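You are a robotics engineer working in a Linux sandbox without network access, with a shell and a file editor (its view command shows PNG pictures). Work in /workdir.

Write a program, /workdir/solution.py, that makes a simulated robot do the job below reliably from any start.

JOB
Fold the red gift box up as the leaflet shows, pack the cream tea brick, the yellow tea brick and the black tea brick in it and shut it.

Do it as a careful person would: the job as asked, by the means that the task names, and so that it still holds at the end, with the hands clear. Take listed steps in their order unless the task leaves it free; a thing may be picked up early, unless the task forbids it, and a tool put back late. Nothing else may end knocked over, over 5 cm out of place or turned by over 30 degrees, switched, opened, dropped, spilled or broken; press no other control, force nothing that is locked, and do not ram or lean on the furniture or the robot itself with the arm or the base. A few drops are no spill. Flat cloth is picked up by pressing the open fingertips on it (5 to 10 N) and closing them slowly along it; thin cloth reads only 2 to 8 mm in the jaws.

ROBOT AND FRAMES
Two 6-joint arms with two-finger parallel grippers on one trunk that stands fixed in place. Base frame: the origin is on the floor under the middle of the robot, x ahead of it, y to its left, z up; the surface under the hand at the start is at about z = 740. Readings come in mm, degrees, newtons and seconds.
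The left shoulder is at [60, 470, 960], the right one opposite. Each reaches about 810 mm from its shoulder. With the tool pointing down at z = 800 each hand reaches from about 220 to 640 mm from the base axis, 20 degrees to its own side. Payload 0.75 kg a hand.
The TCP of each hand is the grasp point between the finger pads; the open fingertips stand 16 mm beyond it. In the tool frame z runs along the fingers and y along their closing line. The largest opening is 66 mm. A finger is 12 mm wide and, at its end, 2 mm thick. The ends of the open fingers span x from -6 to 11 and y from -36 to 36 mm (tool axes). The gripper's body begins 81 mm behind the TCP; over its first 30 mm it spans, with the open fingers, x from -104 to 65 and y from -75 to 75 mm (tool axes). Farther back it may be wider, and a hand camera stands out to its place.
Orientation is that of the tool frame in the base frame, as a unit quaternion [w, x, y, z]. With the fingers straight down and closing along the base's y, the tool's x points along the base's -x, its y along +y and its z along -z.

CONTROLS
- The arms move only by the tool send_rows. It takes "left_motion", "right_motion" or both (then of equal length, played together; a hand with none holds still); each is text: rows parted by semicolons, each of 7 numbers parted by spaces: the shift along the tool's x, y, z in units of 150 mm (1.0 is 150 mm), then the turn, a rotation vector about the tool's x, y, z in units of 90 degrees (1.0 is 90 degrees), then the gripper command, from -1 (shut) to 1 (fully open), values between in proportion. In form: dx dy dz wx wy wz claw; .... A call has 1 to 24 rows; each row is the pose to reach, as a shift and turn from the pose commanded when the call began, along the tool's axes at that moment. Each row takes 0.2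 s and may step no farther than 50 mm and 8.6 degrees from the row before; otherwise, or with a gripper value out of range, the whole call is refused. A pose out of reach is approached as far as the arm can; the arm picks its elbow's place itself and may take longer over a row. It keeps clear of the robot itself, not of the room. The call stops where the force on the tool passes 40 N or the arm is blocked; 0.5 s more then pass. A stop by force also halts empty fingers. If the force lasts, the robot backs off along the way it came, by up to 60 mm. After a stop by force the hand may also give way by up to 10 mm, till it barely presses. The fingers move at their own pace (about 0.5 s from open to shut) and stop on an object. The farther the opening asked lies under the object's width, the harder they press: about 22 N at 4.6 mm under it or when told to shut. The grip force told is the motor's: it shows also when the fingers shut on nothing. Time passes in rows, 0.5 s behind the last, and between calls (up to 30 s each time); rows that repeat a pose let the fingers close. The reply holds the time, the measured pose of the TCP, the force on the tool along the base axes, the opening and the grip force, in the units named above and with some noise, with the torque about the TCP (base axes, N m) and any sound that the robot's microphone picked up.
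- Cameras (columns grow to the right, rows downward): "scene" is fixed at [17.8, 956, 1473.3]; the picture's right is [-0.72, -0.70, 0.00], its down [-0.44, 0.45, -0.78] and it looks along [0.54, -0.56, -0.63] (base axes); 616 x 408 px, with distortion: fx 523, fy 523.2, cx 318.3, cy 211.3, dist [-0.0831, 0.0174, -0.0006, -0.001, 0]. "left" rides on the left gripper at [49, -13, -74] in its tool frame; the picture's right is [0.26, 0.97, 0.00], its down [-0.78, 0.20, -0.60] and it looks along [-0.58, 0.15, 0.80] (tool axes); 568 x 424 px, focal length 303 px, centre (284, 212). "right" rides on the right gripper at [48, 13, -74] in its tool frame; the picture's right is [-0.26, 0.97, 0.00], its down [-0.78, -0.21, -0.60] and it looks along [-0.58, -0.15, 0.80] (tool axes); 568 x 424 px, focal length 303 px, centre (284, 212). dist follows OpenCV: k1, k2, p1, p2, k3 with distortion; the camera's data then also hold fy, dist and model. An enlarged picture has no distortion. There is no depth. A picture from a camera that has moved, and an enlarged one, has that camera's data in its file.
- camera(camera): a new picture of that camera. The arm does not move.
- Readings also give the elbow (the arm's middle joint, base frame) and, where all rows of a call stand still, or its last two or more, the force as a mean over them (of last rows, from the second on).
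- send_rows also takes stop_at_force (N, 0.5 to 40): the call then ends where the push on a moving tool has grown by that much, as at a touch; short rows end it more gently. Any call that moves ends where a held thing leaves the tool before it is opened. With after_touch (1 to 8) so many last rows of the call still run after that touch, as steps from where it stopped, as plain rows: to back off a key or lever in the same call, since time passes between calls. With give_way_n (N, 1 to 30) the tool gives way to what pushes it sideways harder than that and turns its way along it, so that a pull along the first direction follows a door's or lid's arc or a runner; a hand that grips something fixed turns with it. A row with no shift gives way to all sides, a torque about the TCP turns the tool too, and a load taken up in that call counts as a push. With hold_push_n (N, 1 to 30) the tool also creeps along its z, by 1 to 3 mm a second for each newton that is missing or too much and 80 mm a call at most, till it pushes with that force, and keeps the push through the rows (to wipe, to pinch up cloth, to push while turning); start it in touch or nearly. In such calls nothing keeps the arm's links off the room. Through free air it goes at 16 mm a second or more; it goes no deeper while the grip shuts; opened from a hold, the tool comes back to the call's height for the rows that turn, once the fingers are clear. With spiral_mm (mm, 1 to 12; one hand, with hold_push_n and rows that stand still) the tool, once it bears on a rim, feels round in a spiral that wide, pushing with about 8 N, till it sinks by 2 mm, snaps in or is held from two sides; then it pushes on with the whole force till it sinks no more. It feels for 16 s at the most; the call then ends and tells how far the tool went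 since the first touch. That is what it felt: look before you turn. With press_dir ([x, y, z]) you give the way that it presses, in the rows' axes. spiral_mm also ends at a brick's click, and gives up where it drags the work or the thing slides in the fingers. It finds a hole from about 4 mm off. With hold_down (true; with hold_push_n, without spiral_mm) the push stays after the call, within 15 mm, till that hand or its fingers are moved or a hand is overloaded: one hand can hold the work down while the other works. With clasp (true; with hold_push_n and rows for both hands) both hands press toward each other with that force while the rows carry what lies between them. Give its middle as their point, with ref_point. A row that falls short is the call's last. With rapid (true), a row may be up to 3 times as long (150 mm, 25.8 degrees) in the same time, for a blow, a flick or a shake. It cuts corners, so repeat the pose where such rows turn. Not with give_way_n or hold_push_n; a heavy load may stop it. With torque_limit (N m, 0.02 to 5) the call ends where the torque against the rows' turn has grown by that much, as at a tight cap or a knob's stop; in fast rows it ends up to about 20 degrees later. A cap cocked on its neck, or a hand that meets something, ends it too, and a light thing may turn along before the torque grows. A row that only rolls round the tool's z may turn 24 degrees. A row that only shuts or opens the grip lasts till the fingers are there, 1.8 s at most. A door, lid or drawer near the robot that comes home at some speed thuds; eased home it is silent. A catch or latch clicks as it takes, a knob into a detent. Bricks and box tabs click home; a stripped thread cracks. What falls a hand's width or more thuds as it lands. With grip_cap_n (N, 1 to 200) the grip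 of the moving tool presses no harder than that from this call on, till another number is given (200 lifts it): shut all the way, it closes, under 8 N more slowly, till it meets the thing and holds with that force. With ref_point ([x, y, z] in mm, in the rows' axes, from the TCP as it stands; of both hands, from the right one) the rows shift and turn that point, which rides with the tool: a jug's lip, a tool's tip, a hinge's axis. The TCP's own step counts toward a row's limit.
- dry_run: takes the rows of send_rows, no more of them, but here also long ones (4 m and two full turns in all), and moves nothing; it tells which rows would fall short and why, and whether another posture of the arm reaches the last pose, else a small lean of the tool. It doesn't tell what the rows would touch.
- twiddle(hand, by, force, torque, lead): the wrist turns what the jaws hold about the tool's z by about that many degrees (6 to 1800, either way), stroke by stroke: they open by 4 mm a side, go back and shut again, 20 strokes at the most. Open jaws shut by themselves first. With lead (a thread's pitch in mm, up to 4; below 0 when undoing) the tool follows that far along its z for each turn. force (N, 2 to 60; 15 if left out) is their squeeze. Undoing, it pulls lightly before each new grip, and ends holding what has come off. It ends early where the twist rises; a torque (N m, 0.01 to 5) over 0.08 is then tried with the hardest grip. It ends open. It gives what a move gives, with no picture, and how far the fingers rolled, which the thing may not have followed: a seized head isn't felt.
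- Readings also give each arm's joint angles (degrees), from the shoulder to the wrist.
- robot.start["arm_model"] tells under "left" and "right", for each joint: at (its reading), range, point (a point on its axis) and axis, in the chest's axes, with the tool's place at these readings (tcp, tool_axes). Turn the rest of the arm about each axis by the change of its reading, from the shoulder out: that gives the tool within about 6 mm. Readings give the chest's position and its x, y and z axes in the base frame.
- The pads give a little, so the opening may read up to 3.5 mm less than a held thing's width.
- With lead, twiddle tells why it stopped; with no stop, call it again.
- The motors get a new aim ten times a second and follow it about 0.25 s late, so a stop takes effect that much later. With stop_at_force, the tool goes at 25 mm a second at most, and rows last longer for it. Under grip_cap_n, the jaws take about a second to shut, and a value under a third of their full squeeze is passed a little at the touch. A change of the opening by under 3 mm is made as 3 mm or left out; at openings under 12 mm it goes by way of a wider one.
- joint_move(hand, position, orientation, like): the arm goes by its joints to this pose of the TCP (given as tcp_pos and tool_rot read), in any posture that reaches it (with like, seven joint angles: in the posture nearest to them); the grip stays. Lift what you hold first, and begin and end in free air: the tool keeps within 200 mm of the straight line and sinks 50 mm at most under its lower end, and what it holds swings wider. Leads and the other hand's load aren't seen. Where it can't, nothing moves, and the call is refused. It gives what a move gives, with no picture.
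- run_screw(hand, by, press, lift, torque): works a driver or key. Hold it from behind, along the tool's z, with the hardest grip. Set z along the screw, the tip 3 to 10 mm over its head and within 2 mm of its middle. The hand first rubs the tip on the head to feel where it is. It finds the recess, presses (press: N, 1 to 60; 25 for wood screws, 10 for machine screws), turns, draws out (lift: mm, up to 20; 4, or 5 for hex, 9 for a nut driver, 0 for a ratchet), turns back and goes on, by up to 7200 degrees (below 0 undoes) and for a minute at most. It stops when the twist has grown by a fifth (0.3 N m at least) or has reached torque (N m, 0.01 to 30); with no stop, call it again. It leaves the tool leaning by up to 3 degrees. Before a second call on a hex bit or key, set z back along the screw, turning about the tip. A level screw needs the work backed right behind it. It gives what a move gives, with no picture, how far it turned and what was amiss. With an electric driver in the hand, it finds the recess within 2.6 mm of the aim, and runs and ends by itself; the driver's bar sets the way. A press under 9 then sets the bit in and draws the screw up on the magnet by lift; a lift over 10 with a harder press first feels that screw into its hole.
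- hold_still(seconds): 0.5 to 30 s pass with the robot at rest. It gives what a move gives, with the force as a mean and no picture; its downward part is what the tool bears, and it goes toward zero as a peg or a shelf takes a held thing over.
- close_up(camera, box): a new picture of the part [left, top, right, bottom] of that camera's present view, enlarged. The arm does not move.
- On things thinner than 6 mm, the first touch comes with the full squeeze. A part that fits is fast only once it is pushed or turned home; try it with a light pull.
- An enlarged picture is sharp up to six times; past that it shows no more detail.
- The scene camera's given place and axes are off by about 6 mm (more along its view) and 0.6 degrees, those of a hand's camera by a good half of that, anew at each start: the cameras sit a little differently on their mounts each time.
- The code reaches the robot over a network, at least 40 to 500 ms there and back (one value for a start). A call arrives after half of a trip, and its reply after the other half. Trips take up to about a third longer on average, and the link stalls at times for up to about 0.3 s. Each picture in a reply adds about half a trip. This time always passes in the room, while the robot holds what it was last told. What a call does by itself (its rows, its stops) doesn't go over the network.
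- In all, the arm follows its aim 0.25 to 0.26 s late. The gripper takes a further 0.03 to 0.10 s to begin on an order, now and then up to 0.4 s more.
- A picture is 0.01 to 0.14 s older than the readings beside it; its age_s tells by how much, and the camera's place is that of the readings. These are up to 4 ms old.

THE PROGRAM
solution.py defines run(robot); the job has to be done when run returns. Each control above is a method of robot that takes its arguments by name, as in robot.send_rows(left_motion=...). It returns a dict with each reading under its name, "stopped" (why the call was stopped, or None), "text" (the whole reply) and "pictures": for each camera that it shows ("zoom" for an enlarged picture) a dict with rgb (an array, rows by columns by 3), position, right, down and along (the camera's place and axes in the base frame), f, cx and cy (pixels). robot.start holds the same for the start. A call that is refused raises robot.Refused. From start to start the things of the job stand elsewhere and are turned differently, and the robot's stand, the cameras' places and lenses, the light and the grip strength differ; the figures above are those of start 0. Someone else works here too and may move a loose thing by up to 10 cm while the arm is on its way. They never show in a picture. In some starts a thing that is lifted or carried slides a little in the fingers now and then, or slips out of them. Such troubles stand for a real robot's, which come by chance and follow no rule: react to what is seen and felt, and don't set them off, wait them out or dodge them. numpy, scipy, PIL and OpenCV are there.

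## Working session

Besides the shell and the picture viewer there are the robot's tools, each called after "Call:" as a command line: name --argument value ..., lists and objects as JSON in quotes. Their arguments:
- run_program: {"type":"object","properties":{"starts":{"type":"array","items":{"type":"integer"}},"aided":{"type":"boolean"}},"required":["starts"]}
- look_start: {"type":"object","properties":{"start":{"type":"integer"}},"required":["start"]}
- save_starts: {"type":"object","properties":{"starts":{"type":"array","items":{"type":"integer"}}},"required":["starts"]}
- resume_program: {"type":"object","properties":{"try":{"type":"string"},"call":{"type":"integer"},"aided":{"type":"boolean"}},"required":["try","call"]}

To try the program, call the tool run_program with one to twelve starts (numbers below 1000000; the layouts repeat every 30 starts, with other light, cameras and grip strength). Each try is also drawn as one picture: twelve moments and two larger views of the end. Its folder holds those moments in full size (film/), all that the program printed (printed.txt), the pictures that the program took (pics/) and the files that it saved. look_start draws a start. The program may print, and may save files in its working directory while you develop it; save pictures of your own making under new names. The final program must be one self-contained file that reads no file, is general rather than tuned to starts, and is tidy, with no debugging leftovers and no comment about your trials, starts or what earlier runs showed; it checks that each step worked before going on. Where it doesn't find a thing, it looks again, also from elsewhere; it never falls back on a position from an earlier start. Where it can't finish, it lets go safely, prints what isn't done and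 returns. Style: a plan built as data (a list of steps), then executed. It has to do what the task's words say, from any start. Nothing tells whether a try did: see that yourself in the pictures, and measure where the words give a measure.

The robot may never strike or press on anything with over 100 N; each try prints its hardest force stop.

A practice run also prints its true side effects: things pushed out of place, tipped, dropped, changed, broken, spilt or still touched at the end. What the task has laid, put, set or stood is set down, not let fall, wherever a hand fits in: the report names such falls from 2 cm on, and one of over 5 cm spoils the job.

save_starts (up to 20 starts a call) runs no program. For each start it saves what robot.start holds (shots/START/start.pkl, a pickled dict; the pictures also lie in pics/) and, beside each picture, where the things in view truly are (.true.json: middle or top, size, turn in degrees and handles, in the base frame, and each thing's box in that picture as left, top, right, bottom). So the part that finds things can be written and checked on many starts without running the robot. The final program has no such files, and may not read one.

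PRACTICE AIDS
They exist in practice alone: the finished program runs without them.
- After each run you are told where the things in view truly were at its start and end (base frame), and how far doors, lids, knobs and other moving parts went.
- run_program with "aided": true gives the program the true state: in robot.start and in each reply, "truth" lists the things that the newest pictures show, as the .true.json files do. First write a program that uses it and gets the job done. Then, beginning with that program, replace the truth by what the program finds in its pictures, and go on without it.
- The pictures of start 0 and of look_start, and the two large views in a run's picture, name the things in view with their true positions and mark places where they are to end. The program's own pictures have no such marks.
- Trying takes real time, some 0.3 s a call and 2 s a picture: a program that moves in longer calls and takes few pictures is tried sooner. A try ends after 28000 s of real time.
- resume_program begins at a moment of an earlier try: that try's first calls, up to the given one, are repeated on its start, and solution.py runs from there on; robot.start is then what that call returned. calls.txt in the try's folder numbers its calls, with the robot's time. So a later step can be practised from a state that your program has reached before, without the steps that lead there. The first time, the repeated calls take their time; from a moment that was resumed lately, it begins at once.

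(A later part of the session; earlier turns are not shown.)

```bash
cd /workdir && cat src/h_look.py
```

```text
# ---------------------------------------------------------------- looking

STAND = block((-100, 180), (-600, 600), (800, 840))         # the plate that the arms stand on
WIDE, USUAL, CLOSE = (60, 45, 30, 20, 14, 9, 6, 4, 3), (28, 20, 14, 9, 6, 4, 3), (6, 4, 3)
ENOUGH = 20
SEARCH_SPOTS = [(400, -110), (520, -60), (400, -250), (330, 20), (560, -200), (480, 100), (260, -160)]
CALIBRATION = [(340, 25, 0, 0), (280, 25, 0, 70), (260, 45, 40, 0), (280, 25, 0, -70), (260, 45, -40, 0)]


def viewpoint(arm, target, far, tilt, veer=0.0, roll=0.0):
    """A pose from which the hand's camera sees a target from afar, looking outward from its shoulder."""
    out = bearing(target - arm.chain.shoulder)
    for more in range(12):
        way = out + veer * (1 - more / 11)
        R = rot(heading(way + 90), -min(tilt + 4 * more, 60)) @ axes(-UP, heading(way + 90))
        eye = target - (far + 12 * more) * R[:, 2]
        R = R @ spin(2, roll) @ spin(1, 23)
        T = pose(R, eye - R @ camera_mount(arm.hand)[:3, 3])
        if arm.room(T) > 5:
            return T
    raise Trouble(f"the {arm.hand} hand cannot look at {np.round(target)}")


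def stow(rig, hand):
    """Takes a hand out of the other's way."""
    rig.swing(hand, pose(axes(-UP, V), (340, -SIGN[hand] * 420, TABLE + 270)), FULL_OPENING)


def take(rig, name):
    """A picture in which the arms, their stand and the bricks are marked as hiding what is behind them."""
    reply = rig.robot.camera(camera=name)
    rig.listen(reply)
    view = View(name, reply["pictures"][name])
    hulls = [part for hand, arm in rig.arms.items() for part in arm.hulls()[:2 if hand == name else None]]
    view.hide(rig.belief.camera(view)[0], hulls + [STAND])
    return view


def take_of_box(rig, name):
    view = take(rig, name)
    view.hide(rig.belief.camera(view)[0], [apply(T, block((-23, 23), (-39, 39), (0, 19))) for T in rig.bricks.values()], 2)
    return view


def fit_box(belief, views, reaches):
    """Takes in pictures of the box if they agree with the model; returns by how many rim points they speak for it."""
    before = belief.state
    met, tried = belief.see_box(views, reaches)
    vote = met - 1.5 * (tried - met)
    if vote < ENOUGH:
        belief.state = before
    return vote


def seek_box(belief, views, near, radius):
    """Looks for the box anywhere round a point of the table."""
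    before, fits = belief.state, []
    guesses = [T for view in views for T in search_box(view, belief.camera(view)[0], belief.angles, near, radius)]
    for guess in guesses:
        belief.set_box(guess, 12, 5)
        fits.append((fit_box(belief, views, USUAL), belief.state))
        belief.state = before
    vote, state = max(fits, key=lambda fit: fit[0])
    if vote > 3 * ENOUGH:
        belief.state = state
    return vote > 3 * ENOUGH


def find_box(rig):
    """Looks with the fixed camera, then with the arms out of its way, then with the hands' cameras."""
    belief, middle = rig.belief, np.array([420, 150, rig.belief.table])
    if seek_box(belief, [take_of_box(rig, "scene")], middle, 300):
        return
    for hand in HANDS:
        stow(rig, hand)
    if seek_box(belief, [take_of_box(rig, "scene")], middle, 300):
        return
    for hand, y in (("left", 220), ("left", 60), ("right", 0), ("left", 350)):
        spot = np.array([430, y, belief.table])
        rig.swing(hand, viewpoint(rig.arms[hand], spot, 380, 25))
        found = seek_box(belief, [take_of_box(rig, hand)], spot, 200)
        stow(rig, hand)
        if found:
            return
    raise Trouble("the red box is nowhere in sight")


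def calibrate(rig, reaches=USUAL):
    """Each hand in turn looks at the blank in several postures, which shows the errors of its joints."""
    belief = rig.belief
    for hand in HANDS:
        stow(rig, hand)
    for hand in HANDS:
        good = 0
        for view in CALIBRATION:
            rig.swing(hand, viewpoint(rig.arms[hand], apply(belief.box, MIDDLE), *view))
            good += fit_box(belief, [take_of_box(rig, hand)], reaches) >= ENOUGH
        stow(rig, hand)
        if good < len(CALIBRATION) - 1:
            raise Trouble(f"the pictures of the {hand} hand do not agree")


def get_bearings(rig):
    """From no knowledge: finds how the cameras sit, where the blank lies and how the arms err."""
    rig.belief.forget()
    for hand in HANDS:
        rig.belief.see_fingers(View(hand, rig.robot.start["pictures"][hand]))
    find_box(rig)
    calibrate(rig, WIDE)


def discord(belief, view):
    """The share of a picture that is red where the box is not, or the other way round."""
    camera = inv(belief.box) @ belief.camera(view)[0]
    pixels = np.stack(np.meshgrid(np.arange(6.0, view.width, 12), np.arange(6.0, view.height, 12)), -1)
    rays = np.c_[((pixels - view.centre) / view.f).reshape(-1, 2), np.ones(pixels.size // 2)] @ camera[:3, :3].T
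    red = cast(panel_poses(belief.angles), camera[:3, 3], rays)[2].reshape(pixels.shape[:2])
    return np.mean((red != (view.sample(view.redness, pixels) > RED)) & view.shows(pixels))


def look(rig, hand):
    """A last look from close by, which takes out what is left of the arm's error there."""
    belief, view = rig.belief, take_of_box(rig, hand)
    belief.loosen(hand + " joints", 0.1)
    belief.loosen("box", [1, 1, 0.4, 0, 0, 0])
    belief.loosen_folds(1)
    if fit_box(belief, [view], USUAL[1:]) < ENOUGH and discord(belief, view) > 0.05:
        raise Trouble("the box is not as it was last seen")


def agreement(belief, views, angles):
    """How well the box with these fold angles explains the pictures: each panel's score, and its count of rim points."""
    matches = [match_rim(view, inv(belief.box) @ belief.camera(view)[0], angles, 3) for view in views]
    match = Match(*map(np.concatenate, zip(*matches)))
    counts = match.broad | ~RIM_SLIT[match.index]
    scores = counts * (match.found * np.exp(-0.2 * match.offset ** 2) - 0.4)
    return [np.bincount(RIM_OWNER[match.index], weights, len(PANELS)) for weights in (scores, counts)]


def misfits(belief, views, angles):
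    """The folds whose panels are not where these angles put them."""
    return [name for name, score, count in zip(PANELS, *agreement(belief, views, angles)) if name in belief.free and score < 0.15 * count - 1.5]


def scan(belief, views, angles, folds):
    """These angles, with these folds and all that do not fit set in turn to where they explain the pictures best."""
    angles, todo = dict(angles), set(folds)
    for _ in range(3):
        was, todo = dict(angles), todo | set(misfits(belief, views, angles))
        for fold in (fold for fold in FOLDS if fold in todo):
            angles[fold] = max([angles[fold], *range(-24 * ("ear" in fold), 125, 3)],
                               key=lambda angle: agreement(belief, views, {**angles, fold: angle})[0].sum() + 8 * (angle == angles[fold]))
        if angles == was:
            break
        todo = set()
    return angles


def rough_scan(belief, views, folds):
    """The angles of these folds, sought two at a time, at which the box's shape covers the red of the pictures best."""
    sights = [(view, inv(belief.camera(view)[0]) @ belief.box,
               np.where(view.hidden, 0, np.where(view.redness > RED, 1, -1))[::4, ::4]) for view in views]

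    def coverage(angles):
        rings, score = outlines(angles), 0
        for view, to_camera, votes in sights:
            shape = np.zeros(votes.shape, np.uint8)
            for ring in rings:
                cv2.fillPoly(shape, [np.int32(view.project(apply(to_camera, ring)) * 4)], 1, shift=4)
            score += votes[shape > 0].sum()
        return score

    angles, folds = belief.angles, list(folds)
    for pair in [folds[k:k + 2] for k in range(max(len(folds) - 1, 1))]:
        angles = max(({**angles, **dict(zip(pair, values))} for values in product(range(0, 121, 6), repeat=len(pair))), key=coverage)
    return {fold: angles[fold] for fold in folds}


def refind(belief, views, folds):
    """Fits the box to pictures: as expected, as last seen or with these folds at other angles; here or at another place."""
    before = belief.state
    guesses = [dict, lambda: {fold: angle for fold, angle in belief.surveyed.items() if abs(angle - belief.angles[fold]) > 5}]
    for moved_away, guess in product((False, True), guesses + [partial(rough_scan, belief, views, folds)] * bool(folds)):
        belief.expect(guess(), 6)
        if seek_box(belief, views, belief.box[:3, 3], 160) if moved_away else fit_box(belief, views, USUAL) > 3 * ENOUGH:
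            return True
        belief.state = before
    return False


def tour(rig, folds):
    """Each hand takes a picture of the whole box and one from higher up of these panels."""
    belief, views = rig.belief, []
    rings = [ring for name, ring in zip(PANELS, outlines(belief.angles)) if name in folds] or [[MIDDLE]]
    for hand in HANDS:
        stow(rig, OTHER[hand])
        belief.loosen(hand + " joints", 0.05)
        for target, far, tilt in ((np.vstack(rings).mean(0), 340, 22), (MIDDLE + 15 * UP, 450, 40)):
            rig.swing(hand, viewpoint(rig.arms[hand], apply(belief.box, target), far, tilt), FULL_OPENING)
            views.append(take_of_box(rig, hand))
    return views


def read_box(belief, views, folds):
    """Fits the box and its fold angles to pictures, starting from what is expected and from what was last seen."""
    belief.loosen("box", [6, 6, 2, 0, 0, 0])
    belief.loosen_folds(3)
    before, fits, folds = belief.state, [], [fold for fold in folds if fold in belief.free]
    if not refind(belief, views, folds):
        return False
    box = belief.box
    for start in (belief.angles, belief.surveyed):
        angles = scan(belief, views, start, folds)
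        belief.state = before
        belief.set_box(box, 2, 1)
        belief.expect({fold: angles[fold] for fold in belief.free if fold in folds or bent(angles, fold) or bent(belief.angles, fold)}, 3)
        belief.see_box(views, CLOSE)
        fits.append((agreement(belief, views, belief.angles)[0].sum(), belief.state))
        if not misfits(belief, views, belief.angles):
            break
    belief.state = max(fits, key=lambda fit: fit[0])[1]
    belief.surveyed = belief.angles
    return True


def survey(rig, folds=()):
    """Both hands step back and look at the box; these folds are sought over their whole range."""
    if not read_box(rig.belief, tour(rig, folds), folds):
        find_box(rig)
        if not read_box(rig.belief, tour(rig, folds), folds):
            raise Trouble("the box does not look as it should")


def spot(rig, plane, radius):
    """Notes where the right hand's camera sees bricks on a plane; returns their colours."""
    view = take(rig, "right")
    found = spot_bricks(view, rig.belief.camera(view)[0], plane, radius)
    rig.bricks.update(found)
    return set(found)


def look_over(rig, middle, far=320):
    stow(rig, "left")
    rig.swing("right", viewpoint(rig.arms["right"], middle, far, 18), FULL_OPENING)
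    return spot(rig, shift(middle), 0.7 * far)


def find_brick(rig, colour):
    """Where a brick lies; if that is not known, the right hand looks over the table from place to place."""
    for far in (320, 240):
        for x, y in SEARCH_SPOTS:
            if colour in rig.bricks or colour in look_over(rig, np.array([x, y, rig.belief.table]), far):
                return rig.bricks[colour]
    raise Trouble(f"the {colour} brick is nowhere in sight")
```

```bash
cd /workdir && cat dev.py | head -80; cat src/n_dbg.py; ls runs/083_start10 | head -30; cat src/k_plan.py
```

```text
# offline helpers
import json,pickle,glob,os,sys
from PIL import Image
for f in sorted(glob.glob('/workdir/src/[a-m]_*.py')): exec(open(f).read())
def loadpic(path):
    j=json.load(open(path+'.json')); j['rgb']=np.asarray(Image.open(path+'.png').convert('RGB')); return j
def lastrun(): return sorted(glob.glob('/workdir/runs/*'))[-1]
def mosaic(ims,cols,out='/workdir/tmp/a.png',scale=1):
    h=max(i.shape[0] for i in ims); w=max(i.shape[1] for i in ims)
    W=np.zeros((h*((len(ims)+cols-1)//cols),w*cols,3),'uint8')
    for k,i in enumerate(ims):
        if i.ndim==2: i=np.dstack([i]*3)
        W[h*(k//cols):h*(k//cols)+i.shape[0],w*(k%cols):w*(k%cols)+i.shape[1]]=i
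    if scale!=1: W=cv2.resize(W,None,fx=scale,fy=scale,interpolation=cv2.INTER_AREA if scale<1 else cv2.INTER_CUBIC)
    Image.fromarray(W).save(out)
np.set_printoptions(precision=2,suppress=True,linewidth=170)
import pickle,os,sys,time,traceback
from PIL import Image
np.set_printoptions(precision=1,suppress=True,linewidth=200)
TN={'front':'front wall','top':'wall top','inner':'inner wall','back':'back wall','flap':'lid flap','left wing':'left lid wing','right wing':'right lid wing'}
_log=open('log.txt','a',buffering=1) if os.path.basename(os.getcwd())!='workdir' else sys.stdout
def log(*a): _log.write(' '.join(map(str,a))+'\n')
_print=print
def print(*a): _print(*a); log('!!',*a)
def short(f): return ''.join(w[0] for w in f.split()) if ' ' in f else f
class Spy:
    """counts calls, remembers the truth, traces each call"""
    def __init__(s,robot,n=0): s.r=robot; s.n=n; s.start=robot.start; s.Refused=robot.Refused; s.truth={}; s.bricks=[]; s.clock=0; s.keep(robot.start); s.rig=None; s.old={}; s.tr=open('trace.txt','a',buffering=1)
    def keep(s,r):
        for t in r.get('truth') or []:
            if t['name']!='tea brick': s.truth[t['name']]=t
        s.bricks=[t for t in r.get('truth') or [] if t['name']=='tea brick']
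        if 'clock' in r: s.clock=r['clock']
    def __getattr__(s,name):
        def call(**k):
            s.n+=1
            r=getattr(s.r,name)(**k); s.keep(r); s.last=r
            extra=[l for l in r['text'].splitlines() if not l.startswith(('clock','left_','right_','chest','left joints','right joints')) and 'times; it' not in l and 'stops so far' not in l]
            f=sys._getframe(1); st=[]
            while f and len(st)<9: st.append(f.f_code.co_name); f=f.f_back
            st=[x for x in st if x not in('play','go','work','run','attempt','carry_out','debug','<module>','take','g','<listcomp>') and not x.startswith('_')][:3]
            if extra and name not in('camera','close_up'): log('   [%d]'%s.n,'<'.join(st),extra)
            line='%d %.0fs %s'%(s.n,s.clock,'<'.join(st))
            if name in('send_rows','joint_move') and s.rig:
                B=inv(s.rig.belief.box)
                for h in HANDS:
                    if h+'_motion' in k or k.get('hand')==h:
                        a=s.rig.arms[h]; T=s.rig.belief.tool(h,a.chain.inverse(from_reading(r[h+'_tcp_pos'],r[h+'_tool_rot']))[0])
                        line+=' %s%s lag%s w%.1f F%s'%(h[0],apply(B@T,TIP).round(),((apply(a.goal,TIP)-apply(T,TIP))@B[:3,:3].T).round(),r[h+'_gripper_width'],np.r_[B[:3,:3]@r[h+'_wrist_force'],r[h+'_finger_force']].round())
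            if s.truth.get('red gift box'):
                b=s.truth['red gift box']; now=dict(s.angles(),x=b['centre'][0],y=b['centre'][1],z=b['centre'][2],yaw=b['yaw'],tilt=b['tilt'])
                ch={f:a for f,a in now.items() if abs(a-s.old.get(f,0))>.9}; s.old.update(ch)
                line+=' | '+' '.join('%s=%.0f'%(short(f),a) for f,a in ch.items())
            s.tr.write(re.sub(r'\s+',' ',line.replace('.]',']').replace('. ',' ').replace('[ ','[').replace('-0 ','0 '))+'\n')
            return r
        return call
    def angles(s):
        return {f:s.truth['red gift box '+TN.get(f,f)]['now'] for f in FOLDS if 'red gift box '+TN.get(f,f) in s.truth}
def compare(rig):
    r=rig.robot; be=rig.belief; b=r.truth.get('red gift box'); B=be.box
    if not b: return 'box %s %.0f '%(B[:2,3],yaw_of(B))+' '.join('%s=%.0f'%(short(f),a) for f,a in be.angles.items() if abs(a)>2)
    an=r.angles(); last=getattr(r,'shown',{}); r.__dict__['shown']=dict(an); last=last if isinstance(last,dict) else {}
    return 'box %s %.0f err %s %.1f '%(B[:2,3].round(),yaw_of(B),B[:3,3]+[0,0,1]-b['centre'],wrap(yaw_of(B)-b['yaw']))+' '.join('%s=%.0f(%.0f)'%(short(f),a,be.angles[f]) for f,a in an.items() if abs(a-be.angles[f])>2.5 or abs(a-last.get(f,0))>1.5)
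def save(rig,k):
    pickle.dump((rig.robot.n,k,{k:v for k,v in rig.__dict__.items() if k not in('belief','arms','robot')},{k:v for k,v in rig.belief.__dict__.items() if k!='chains'},{h:{k:v for k,v in a.__dict__.items() if k not in('chain','belief')} for h,a in rig.arms.items()},{h:a.chain.__dict__ for h,a in rig.arms.items()}),open(f'ck_{rig.robot.n}.pkl','wb'))
def load(robot,path):
    n,k,rd,bd,ad,cd=pickle.load(open(path,'rb'))
    rig=Rig.__new__(Rig); rig.__dict__.update(rd); rig.robot=robot and Spy(robot,n)
    ch={}
    for h in HANDS: ch[h]=Chain.__new__(Chain); ch[h].__dict__.update(cd[h])
    rig.belief=Belief.__new__(Belief); rig.belief.__dict__.update(bd); rig.belief.chains=ch; rig.arms={}
    if not hasattr(rig.belief,'free'):
        rig.belief.free=list(FOLDS)
        if k>17: rig.belief.lock({"top": 89, "inner": 91, "left front ear": 89.5, "right front ear": 89.5}); rig.belief.expect({"front":89.5},1)
    for h in HANDS:
        a=Arm.__new__(Arm); a.__dict__.update(ad[h]); a.chain=ch[h]; a.belief=rig.belief; rig.arms[h]=a
    return rig,k
def snap(rig,tag,at=(0,0,20),size=170):
    """scene close-up round a point of the box frame"""
    v=View('scene',SCENE[0]); P=apply(inv(v.read),apply(rig.belief.box,at)); u=v.project(P); w=size*v.f[0]/P[2]
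    w=max(w,52); box=[int(max(u[0]-w,0)),int(max(u[1]-w*.66,0)),int(min(u[0]+w,v.width)),int(min(u[1]+w*.66,v.height))]
    im=np.ascontiguousarray(rig.robot.close_up(camera='scene',box=box)['pictures']['zoom']['rgb'])
    im=np.uint8(255*np.clip(im/np.percentile(im,99),0,1)**.7)
    cv2.putText(im,'%d %s'%(rig.robot.n,tag),(4,18),0,.6,(255,255,0),2); Image.fromarray(im).save('snap_%04d.jpg'%rig.robot.n)
SCENE=[None]
def overlay(be,view,name,tag=''):
    C=inv(be.box)@be.camera(view)[0]; im=np.uint8(255*np.clip(view.rgb/np.percentile(view.rgb,99),0,1)**.7)
    im[view.hidden]=im[view.hidden]//2+np.uint8([0,0,60])
    m=match_rim(view,C,be.angles,3); tg=m.target[m.found]
    for ring in outlines(be.angles):
        X=apply(inv(C),ring)
        if X[:,2].min()>10: cv2.polylines(im,[np.int32(view.project(X)*16)],True,(0,255,255),1,cv2.LINE_AA,4)
    for t in tg: im[int(np.clip(t[1]+.5,0,view.height-1)),int(np.clip(t[0]+.5,0,view.width-1))]=(255,255,0)
    cv2.putText(im,'%s %s'%(name,tag),(4,18),0,.6,(255,255,0),2); Image.fromarray(im).save('ov_%s.jpg'%name)
_see=Belief.see_box; RIG=[None]
def see_box(be,views,reaches):
    rig=RIG[0]; n=rig.robot.n; st=be.state; tips={h:apply(inv(be.box),a.tip) for h,a in rig.arms.items()}
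    who=[sys._getframe(k).f_code.co_name for k in (1,2)]; who=who[who[0]=='fit_box']
    met,tried=_see(be,views,reaches)
    rig.robot.tr.write('   %s %s %d/%d %s\n'%(who,''.join(v.name[0] for v in views),met,tried,'%s d%.3f'%(apply(inv(be.box),rig.arms[views[0].name].tip)-tips[views[0].name],discord(be,views[0])) if who=='look' else ''))
    if who!='seek_box' and len(views)==1:
        for v in views: overlay(be,v,'%04d%s'%(n,v.name[0]),'%s %d/%d%s'%(who,met,tried,' d%.3f'%discord(be,v) if who=='look' else ''))
    if not os.path.exists('see_%04d.pkl'%n) and len(views)==1: pickle.dump((st,reaches,[(v.name,v.rgb,v.read,v.f,v.centre,v.dist,np.packbits(v.hidden)) for v in views],rig.robot.angles(),rig.robot.truth.get('red gift box'),{h:c.__dict__ for h,c in be.chains.items()}),open('see_%04d.pkl'%n,'wb'))
    return met,tried
_read=read_box
def read_box_(be,views,folds):
    rig=RIG[0]; n=rig.robot.n; t0=time.time()
    pickle.dump((be.state,(list(folds),be.surveyed),[(v.name,v.rgb,v.read,v.f,v.centre,v.dist,np.packbits(v.hidden)) for v in views],rig.robot.angles(),rig.robot.truth.get('red gift box'),{h:c.__dict__ for h,c in be.chains.items()}),open('sur_%04d.pkl'%n,'wb'))
    ok=_read(be,views,folds)
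    for k,v in enumerate(views): overlay(be,v,'%04d%d%s'%(n,k,v.name[0]),'survey')
    rig.robot.tr.write('   read %s %.1fs misfits %s\n'%(ok,time.time()-t0,misfits(be,views,be.angles))); return ok
_spot=spot_bricks
def spot_bricks_(view,camera,plane,radius):
    f=_spot(view,camera,plane,radius); r=RIG[0].robot; out=[]
    for c,T in f.items():
        t=min(r.bricks,key=lambda b:np.linalg.norm(b['centre'][:2]-T[:2,3]),default=None)
        out.append('%s %s'%(c,T[:2,3].round())+(' err %s %.0f'%(T[:2,3]-t['centre'][:2],wrap(2*(yaw_of(T)-t['yaw']))/2) if t else ''))
    r.tr.write('   spot '+'; '.join(out)+'\n'); return f
def debug(robot,ck=None,stop=99,tries=None,after=None):
    global TRIES,spot_bricks,read_box
    Belief.see_box=see_box; spot_bricks=spot_bricks_; read_box=read_box_
    if tries: TRIES=tries
    if ck:
        import glob
        def dirof(c): return '/workdir/runs/'+c[0].replace('.','_start')
        def miss(c):
            r,_=load(None,'%s/ck_%d.pkl'%(dirof(c),c[1])); s=robot.start
            if 'right_tcp_pos' in s: return sum(np.linalg.norm(a.chain.forward(a.q)[0][:3,3]-s[h+'_tcp_pos']) for h,a in r.arms.items())
            return sum(np.linalg.norm((a.chain.forward(a.q)[0]@camera_mount(h))[:3,3]-s['pictures'][h]['position']) for h,a in r.arms.items() if h in s['pictures'])
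        if isinstance(ck,list): log([round(miss(c),1) for c in ck]); ck=min(ck,key=miss)
        d=dirof(ck); rig,k=load(robot,'%s/ck_%d.pkl'%(d,ck[1])); SCENE[0]=pickle.load(open(d+'/scene.pkl','rb'))
    else: rig,k=Rig(Spy(robot)),0; SCENE[0]=robot.start['pictures']['scene']
    pickle.dump(SCENE[0],open('scene.pkl','wb')); RIG[0]=rig.robot.rig=rig; t0=time.time()
    try:
        for k in range(k,min(stop,len(PLAN))):
            rig.robot.tr.write('== %d %s\n'%(k,PLAN[k].what))
            ok=carry_out(rig,PLAN[k]); save(rig,k+1)
            log('%d %s%s [%d %.0fs/%.0fs] %s'%(k,PLAN[k].what,'' if ok else ' FAILED',rig.robot.n,rig.robot.clock,time.time()-t0,compare(rig)))
            if not ok: break
        if after: after(rig)
    except Exception: log(traceback.format_exc()[-900:])
def tips(rig,hand,tag=''):
    a=rig.arms[hand]; T=inv(rig.belief.box)@a.tool
    log('      %s w%.1f'%(tag,a.width),*sorted((apply(T,TIP+k*a.width/2*V) for k in(1,-1)),key=lambda p:abs(p[0])))
calls.txt
ck_171.pkl
ck_27.pkl
film
film.png
log.txt
ov_0007l.jpg
ov_0009l.jpg
ov_0011l.jpg
ov_0013l.jpg
ov_0015l.jpg
ov_0018r.jpg
ov_0020r.jpg
ov_0022r.jpg
ov_0024r.jpg
ov_0026r.jpg
pics
printed.txt
scene.pkl
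see_0001.pkl
see_0007.pkl
see_0009.pkl
see_0011.pkl
see_0013.pkl
see_0015.pkl
see_0018.pkl
see_0020.pkl
see_0022.pkl
see_0024.pkl
see_0026.pkl


# ---------------------------------------------------------------- the plan

# Where the box lies for each part of the work, so that both hands reach it leaning to their own sides.
SIDES, FRONT, WINGS, LID = flat(375, 0, -90), flat(405, 20, 0), flat(505, 0, 90), flat(400, -70, 0)

SIDE_HOLD = Hold((-15, 0, 1), 180, 20, 0, 22)
EAR_HOLD = Hold((-50, -10, 1), 180, 15, 90, 20)
FRONT_HOLD = Hold((20, -76, 1), 270, 25, 180, 20)
KINK_HOLD = Hold((-21, -89, 1), 90, 42, 0, 24)
FLOOR_HOLD = Hold((0, 24, 1), 90, 42, 0, 24)
LID_HOLD = Hold((-45, 130, 1), 180, 25, 180, 22)
WING_HOLD = Hold((-20, 165, 1), 180, 25, 180, 24)
FLAP_HOLD = Hold((-20, 150, 1), 260, 35, 200, 24)
WALL_HOLD = Hold((-18, -56, 48.5), 270, 40, 180, 20)

# A step: its name, where the box must lie, what to do, and the range of angles for each fold that shows it done.
Step = namedtuple("Step", "what place act folds done", defaults=({}, None))


def make_plan():
    plan = [Step("find the blank", None, get_bearings)]
    plan += [Step(f"lay the {nth} brick aside", None, lay_aside, {}, lambda rig, rest=rest: len(strays(rig)) <= rest)
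             for nth, rest in (("first", 2), ("second", 1), ("third", 0))]
    plan += [Step("calibrate the arms at the work place", SIDES, calibrate)]
    for side in HANDS:
        name = side + " side"
        plan += [Step(f"start the {name}", SIDES, partial(start_side, side=side), {name: (6, 110)})]
    for side in HANDS:
        name = side + " side"
        act = partial(sweep, hand=side, name=name, top=153, radius=35, along=0 * V, holder=mirrored(SIDE_HOLD, side))
        plan += [Step(f"fold the {name} up", SIDES, act, {name: (70, 100)})]
    for side in HANDS:
        holder = mirrored(EAR_HOLD, side)
        plan += [Step(f"turn the {side} {end} ear in", SIDES, partial(turn_ear, side=side, end=end, holder=holder),
                      {f"{side} {end} ear": (66, 105)}) for end in ("front", "back")]
        plan += [Step(f"square the {side} back ear", SIDES, partial(flatten_ear, side=side, holder=holder), {side + " back ear": (85, 105)})]
    plan += [Step("start the front wall", FRONT, partial(start_crease, crease="front", top=32, side="left", holder=FRONT_HOLD), {"front": (3.5, 110)}),
             Step("bend the inner wall", FRONT, partial(kink, holder=KINK_HOLD), {"top": (42, 110)}),
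             Step("lock the front wall", FRONT, partial(lock_front, holder=FLOOR_HOLD), {"front": (80, 100), "top": (80, 100), "inner": (80, 100)},
                  lambda rig: "inner" not in rig.belief.free),
             Step("start the lid", WINGS, partial(start_crease, crease="lid", top=33, side="right", holder=LID_HOLD), {"lid": (3.5, 60)})]
    for side in HANDS:
        name = side + " wing"
        act = partial(sweep, hand=OTHER[side], name=name, top=178, radius=27, along=12 * V, holder=mirrored(WING_HOLD, side))
        plan += [Step(f"fold the {name} up", WINGS, act, {name: (86, 105)})]
    plan += [Step("fold the flap up", LID, partial(sweep, hand="left", name="flap", top=100, radius=27, along=0 * U, holder=FLAP_HOLD),
                  {"flap": (35, 100)}),
             Step("raise the back wall", LID, partial(raise_back, holder=WALL_HOLD), {"back": (25, 100), "lid": (10, 100)})]
    plan += [Step(f"pack the {colour} brick", LID, partial(pack, colour=colour), {}, partial(is_packed, colour=colour))
             for colour in COLOURS]
    plan += [Step("check the bricks", LID, count_bricks, {}, lambda rig: all(is_packed(rig, colour) for colour in COLOURS)),
             Step("tuck the lid in", LID, partial(shut, holder=WALL_HOLD), {"back": (80, 98), "lid": (79, 102), "flap": (50, 125)}),
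             Step("press the lid flush", LID, press_flush, {"back": (82, 98), "lid": (85, 102)})]
    return plan


PLAN = make_plan()
TRIES = 4


def let_go(rig):
    """Opens the fingers a little and takes both hands back and up, out of the work."""
    for hand in reversed(HANDS):
        arm = rig.arms[hand]
        try:
            if arm.width > 0.5 or arm.opening > 0:
                rig.go(hand, [Way(arm.goal, arm.width + 30)] * 2, cap=NO_CAP)
            if arm.tip[2] < rig.belief.table + 150:
                withdraw(rig, hand, 70)
            rise(rig, hand, 190)
        except Trouble as trouble:
            print(f"the {hand} hand could not back off: {trouble}")
        arm.pressing = 0.0


def is_done(rig, step):
    angles = rig.belief.angles
    return all(low <= angles[fold] <= high for fold, (low, high) in step.folds.items()) and (step.done is None or step.done(rig))


def attempt(rig, step, again):
    if again and step.place is not None:
        survey(rig, step.folds)
        if step.folds and is_done(rig, step):
            return True
    if step.place is not None:
        bring(rig, step.place)
    step.act(rig)
    if step.folds:
        survey(rig, step.folds)
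    return is_done(rig, step)


def carry_out(rig, step):
    for count in range(TRIES):
        try:
            if attempt(rig, step, count > 0):
                return True
            print(f"{step.what}: the check shows it not done")
        except Trouble as trouble:
            print(f"{step.what}: {trouble}")
            let_go(rig)
    return False


def run(robot):
    rig = Rig(robot)
    for number, step in enumerate(PLAN):
        if not carry_out(rig, step):
            print("Not done:", "; ".join(left.what for left in PLAN[number:]))
            return
    print("The box is folded, packed and shut.")
```

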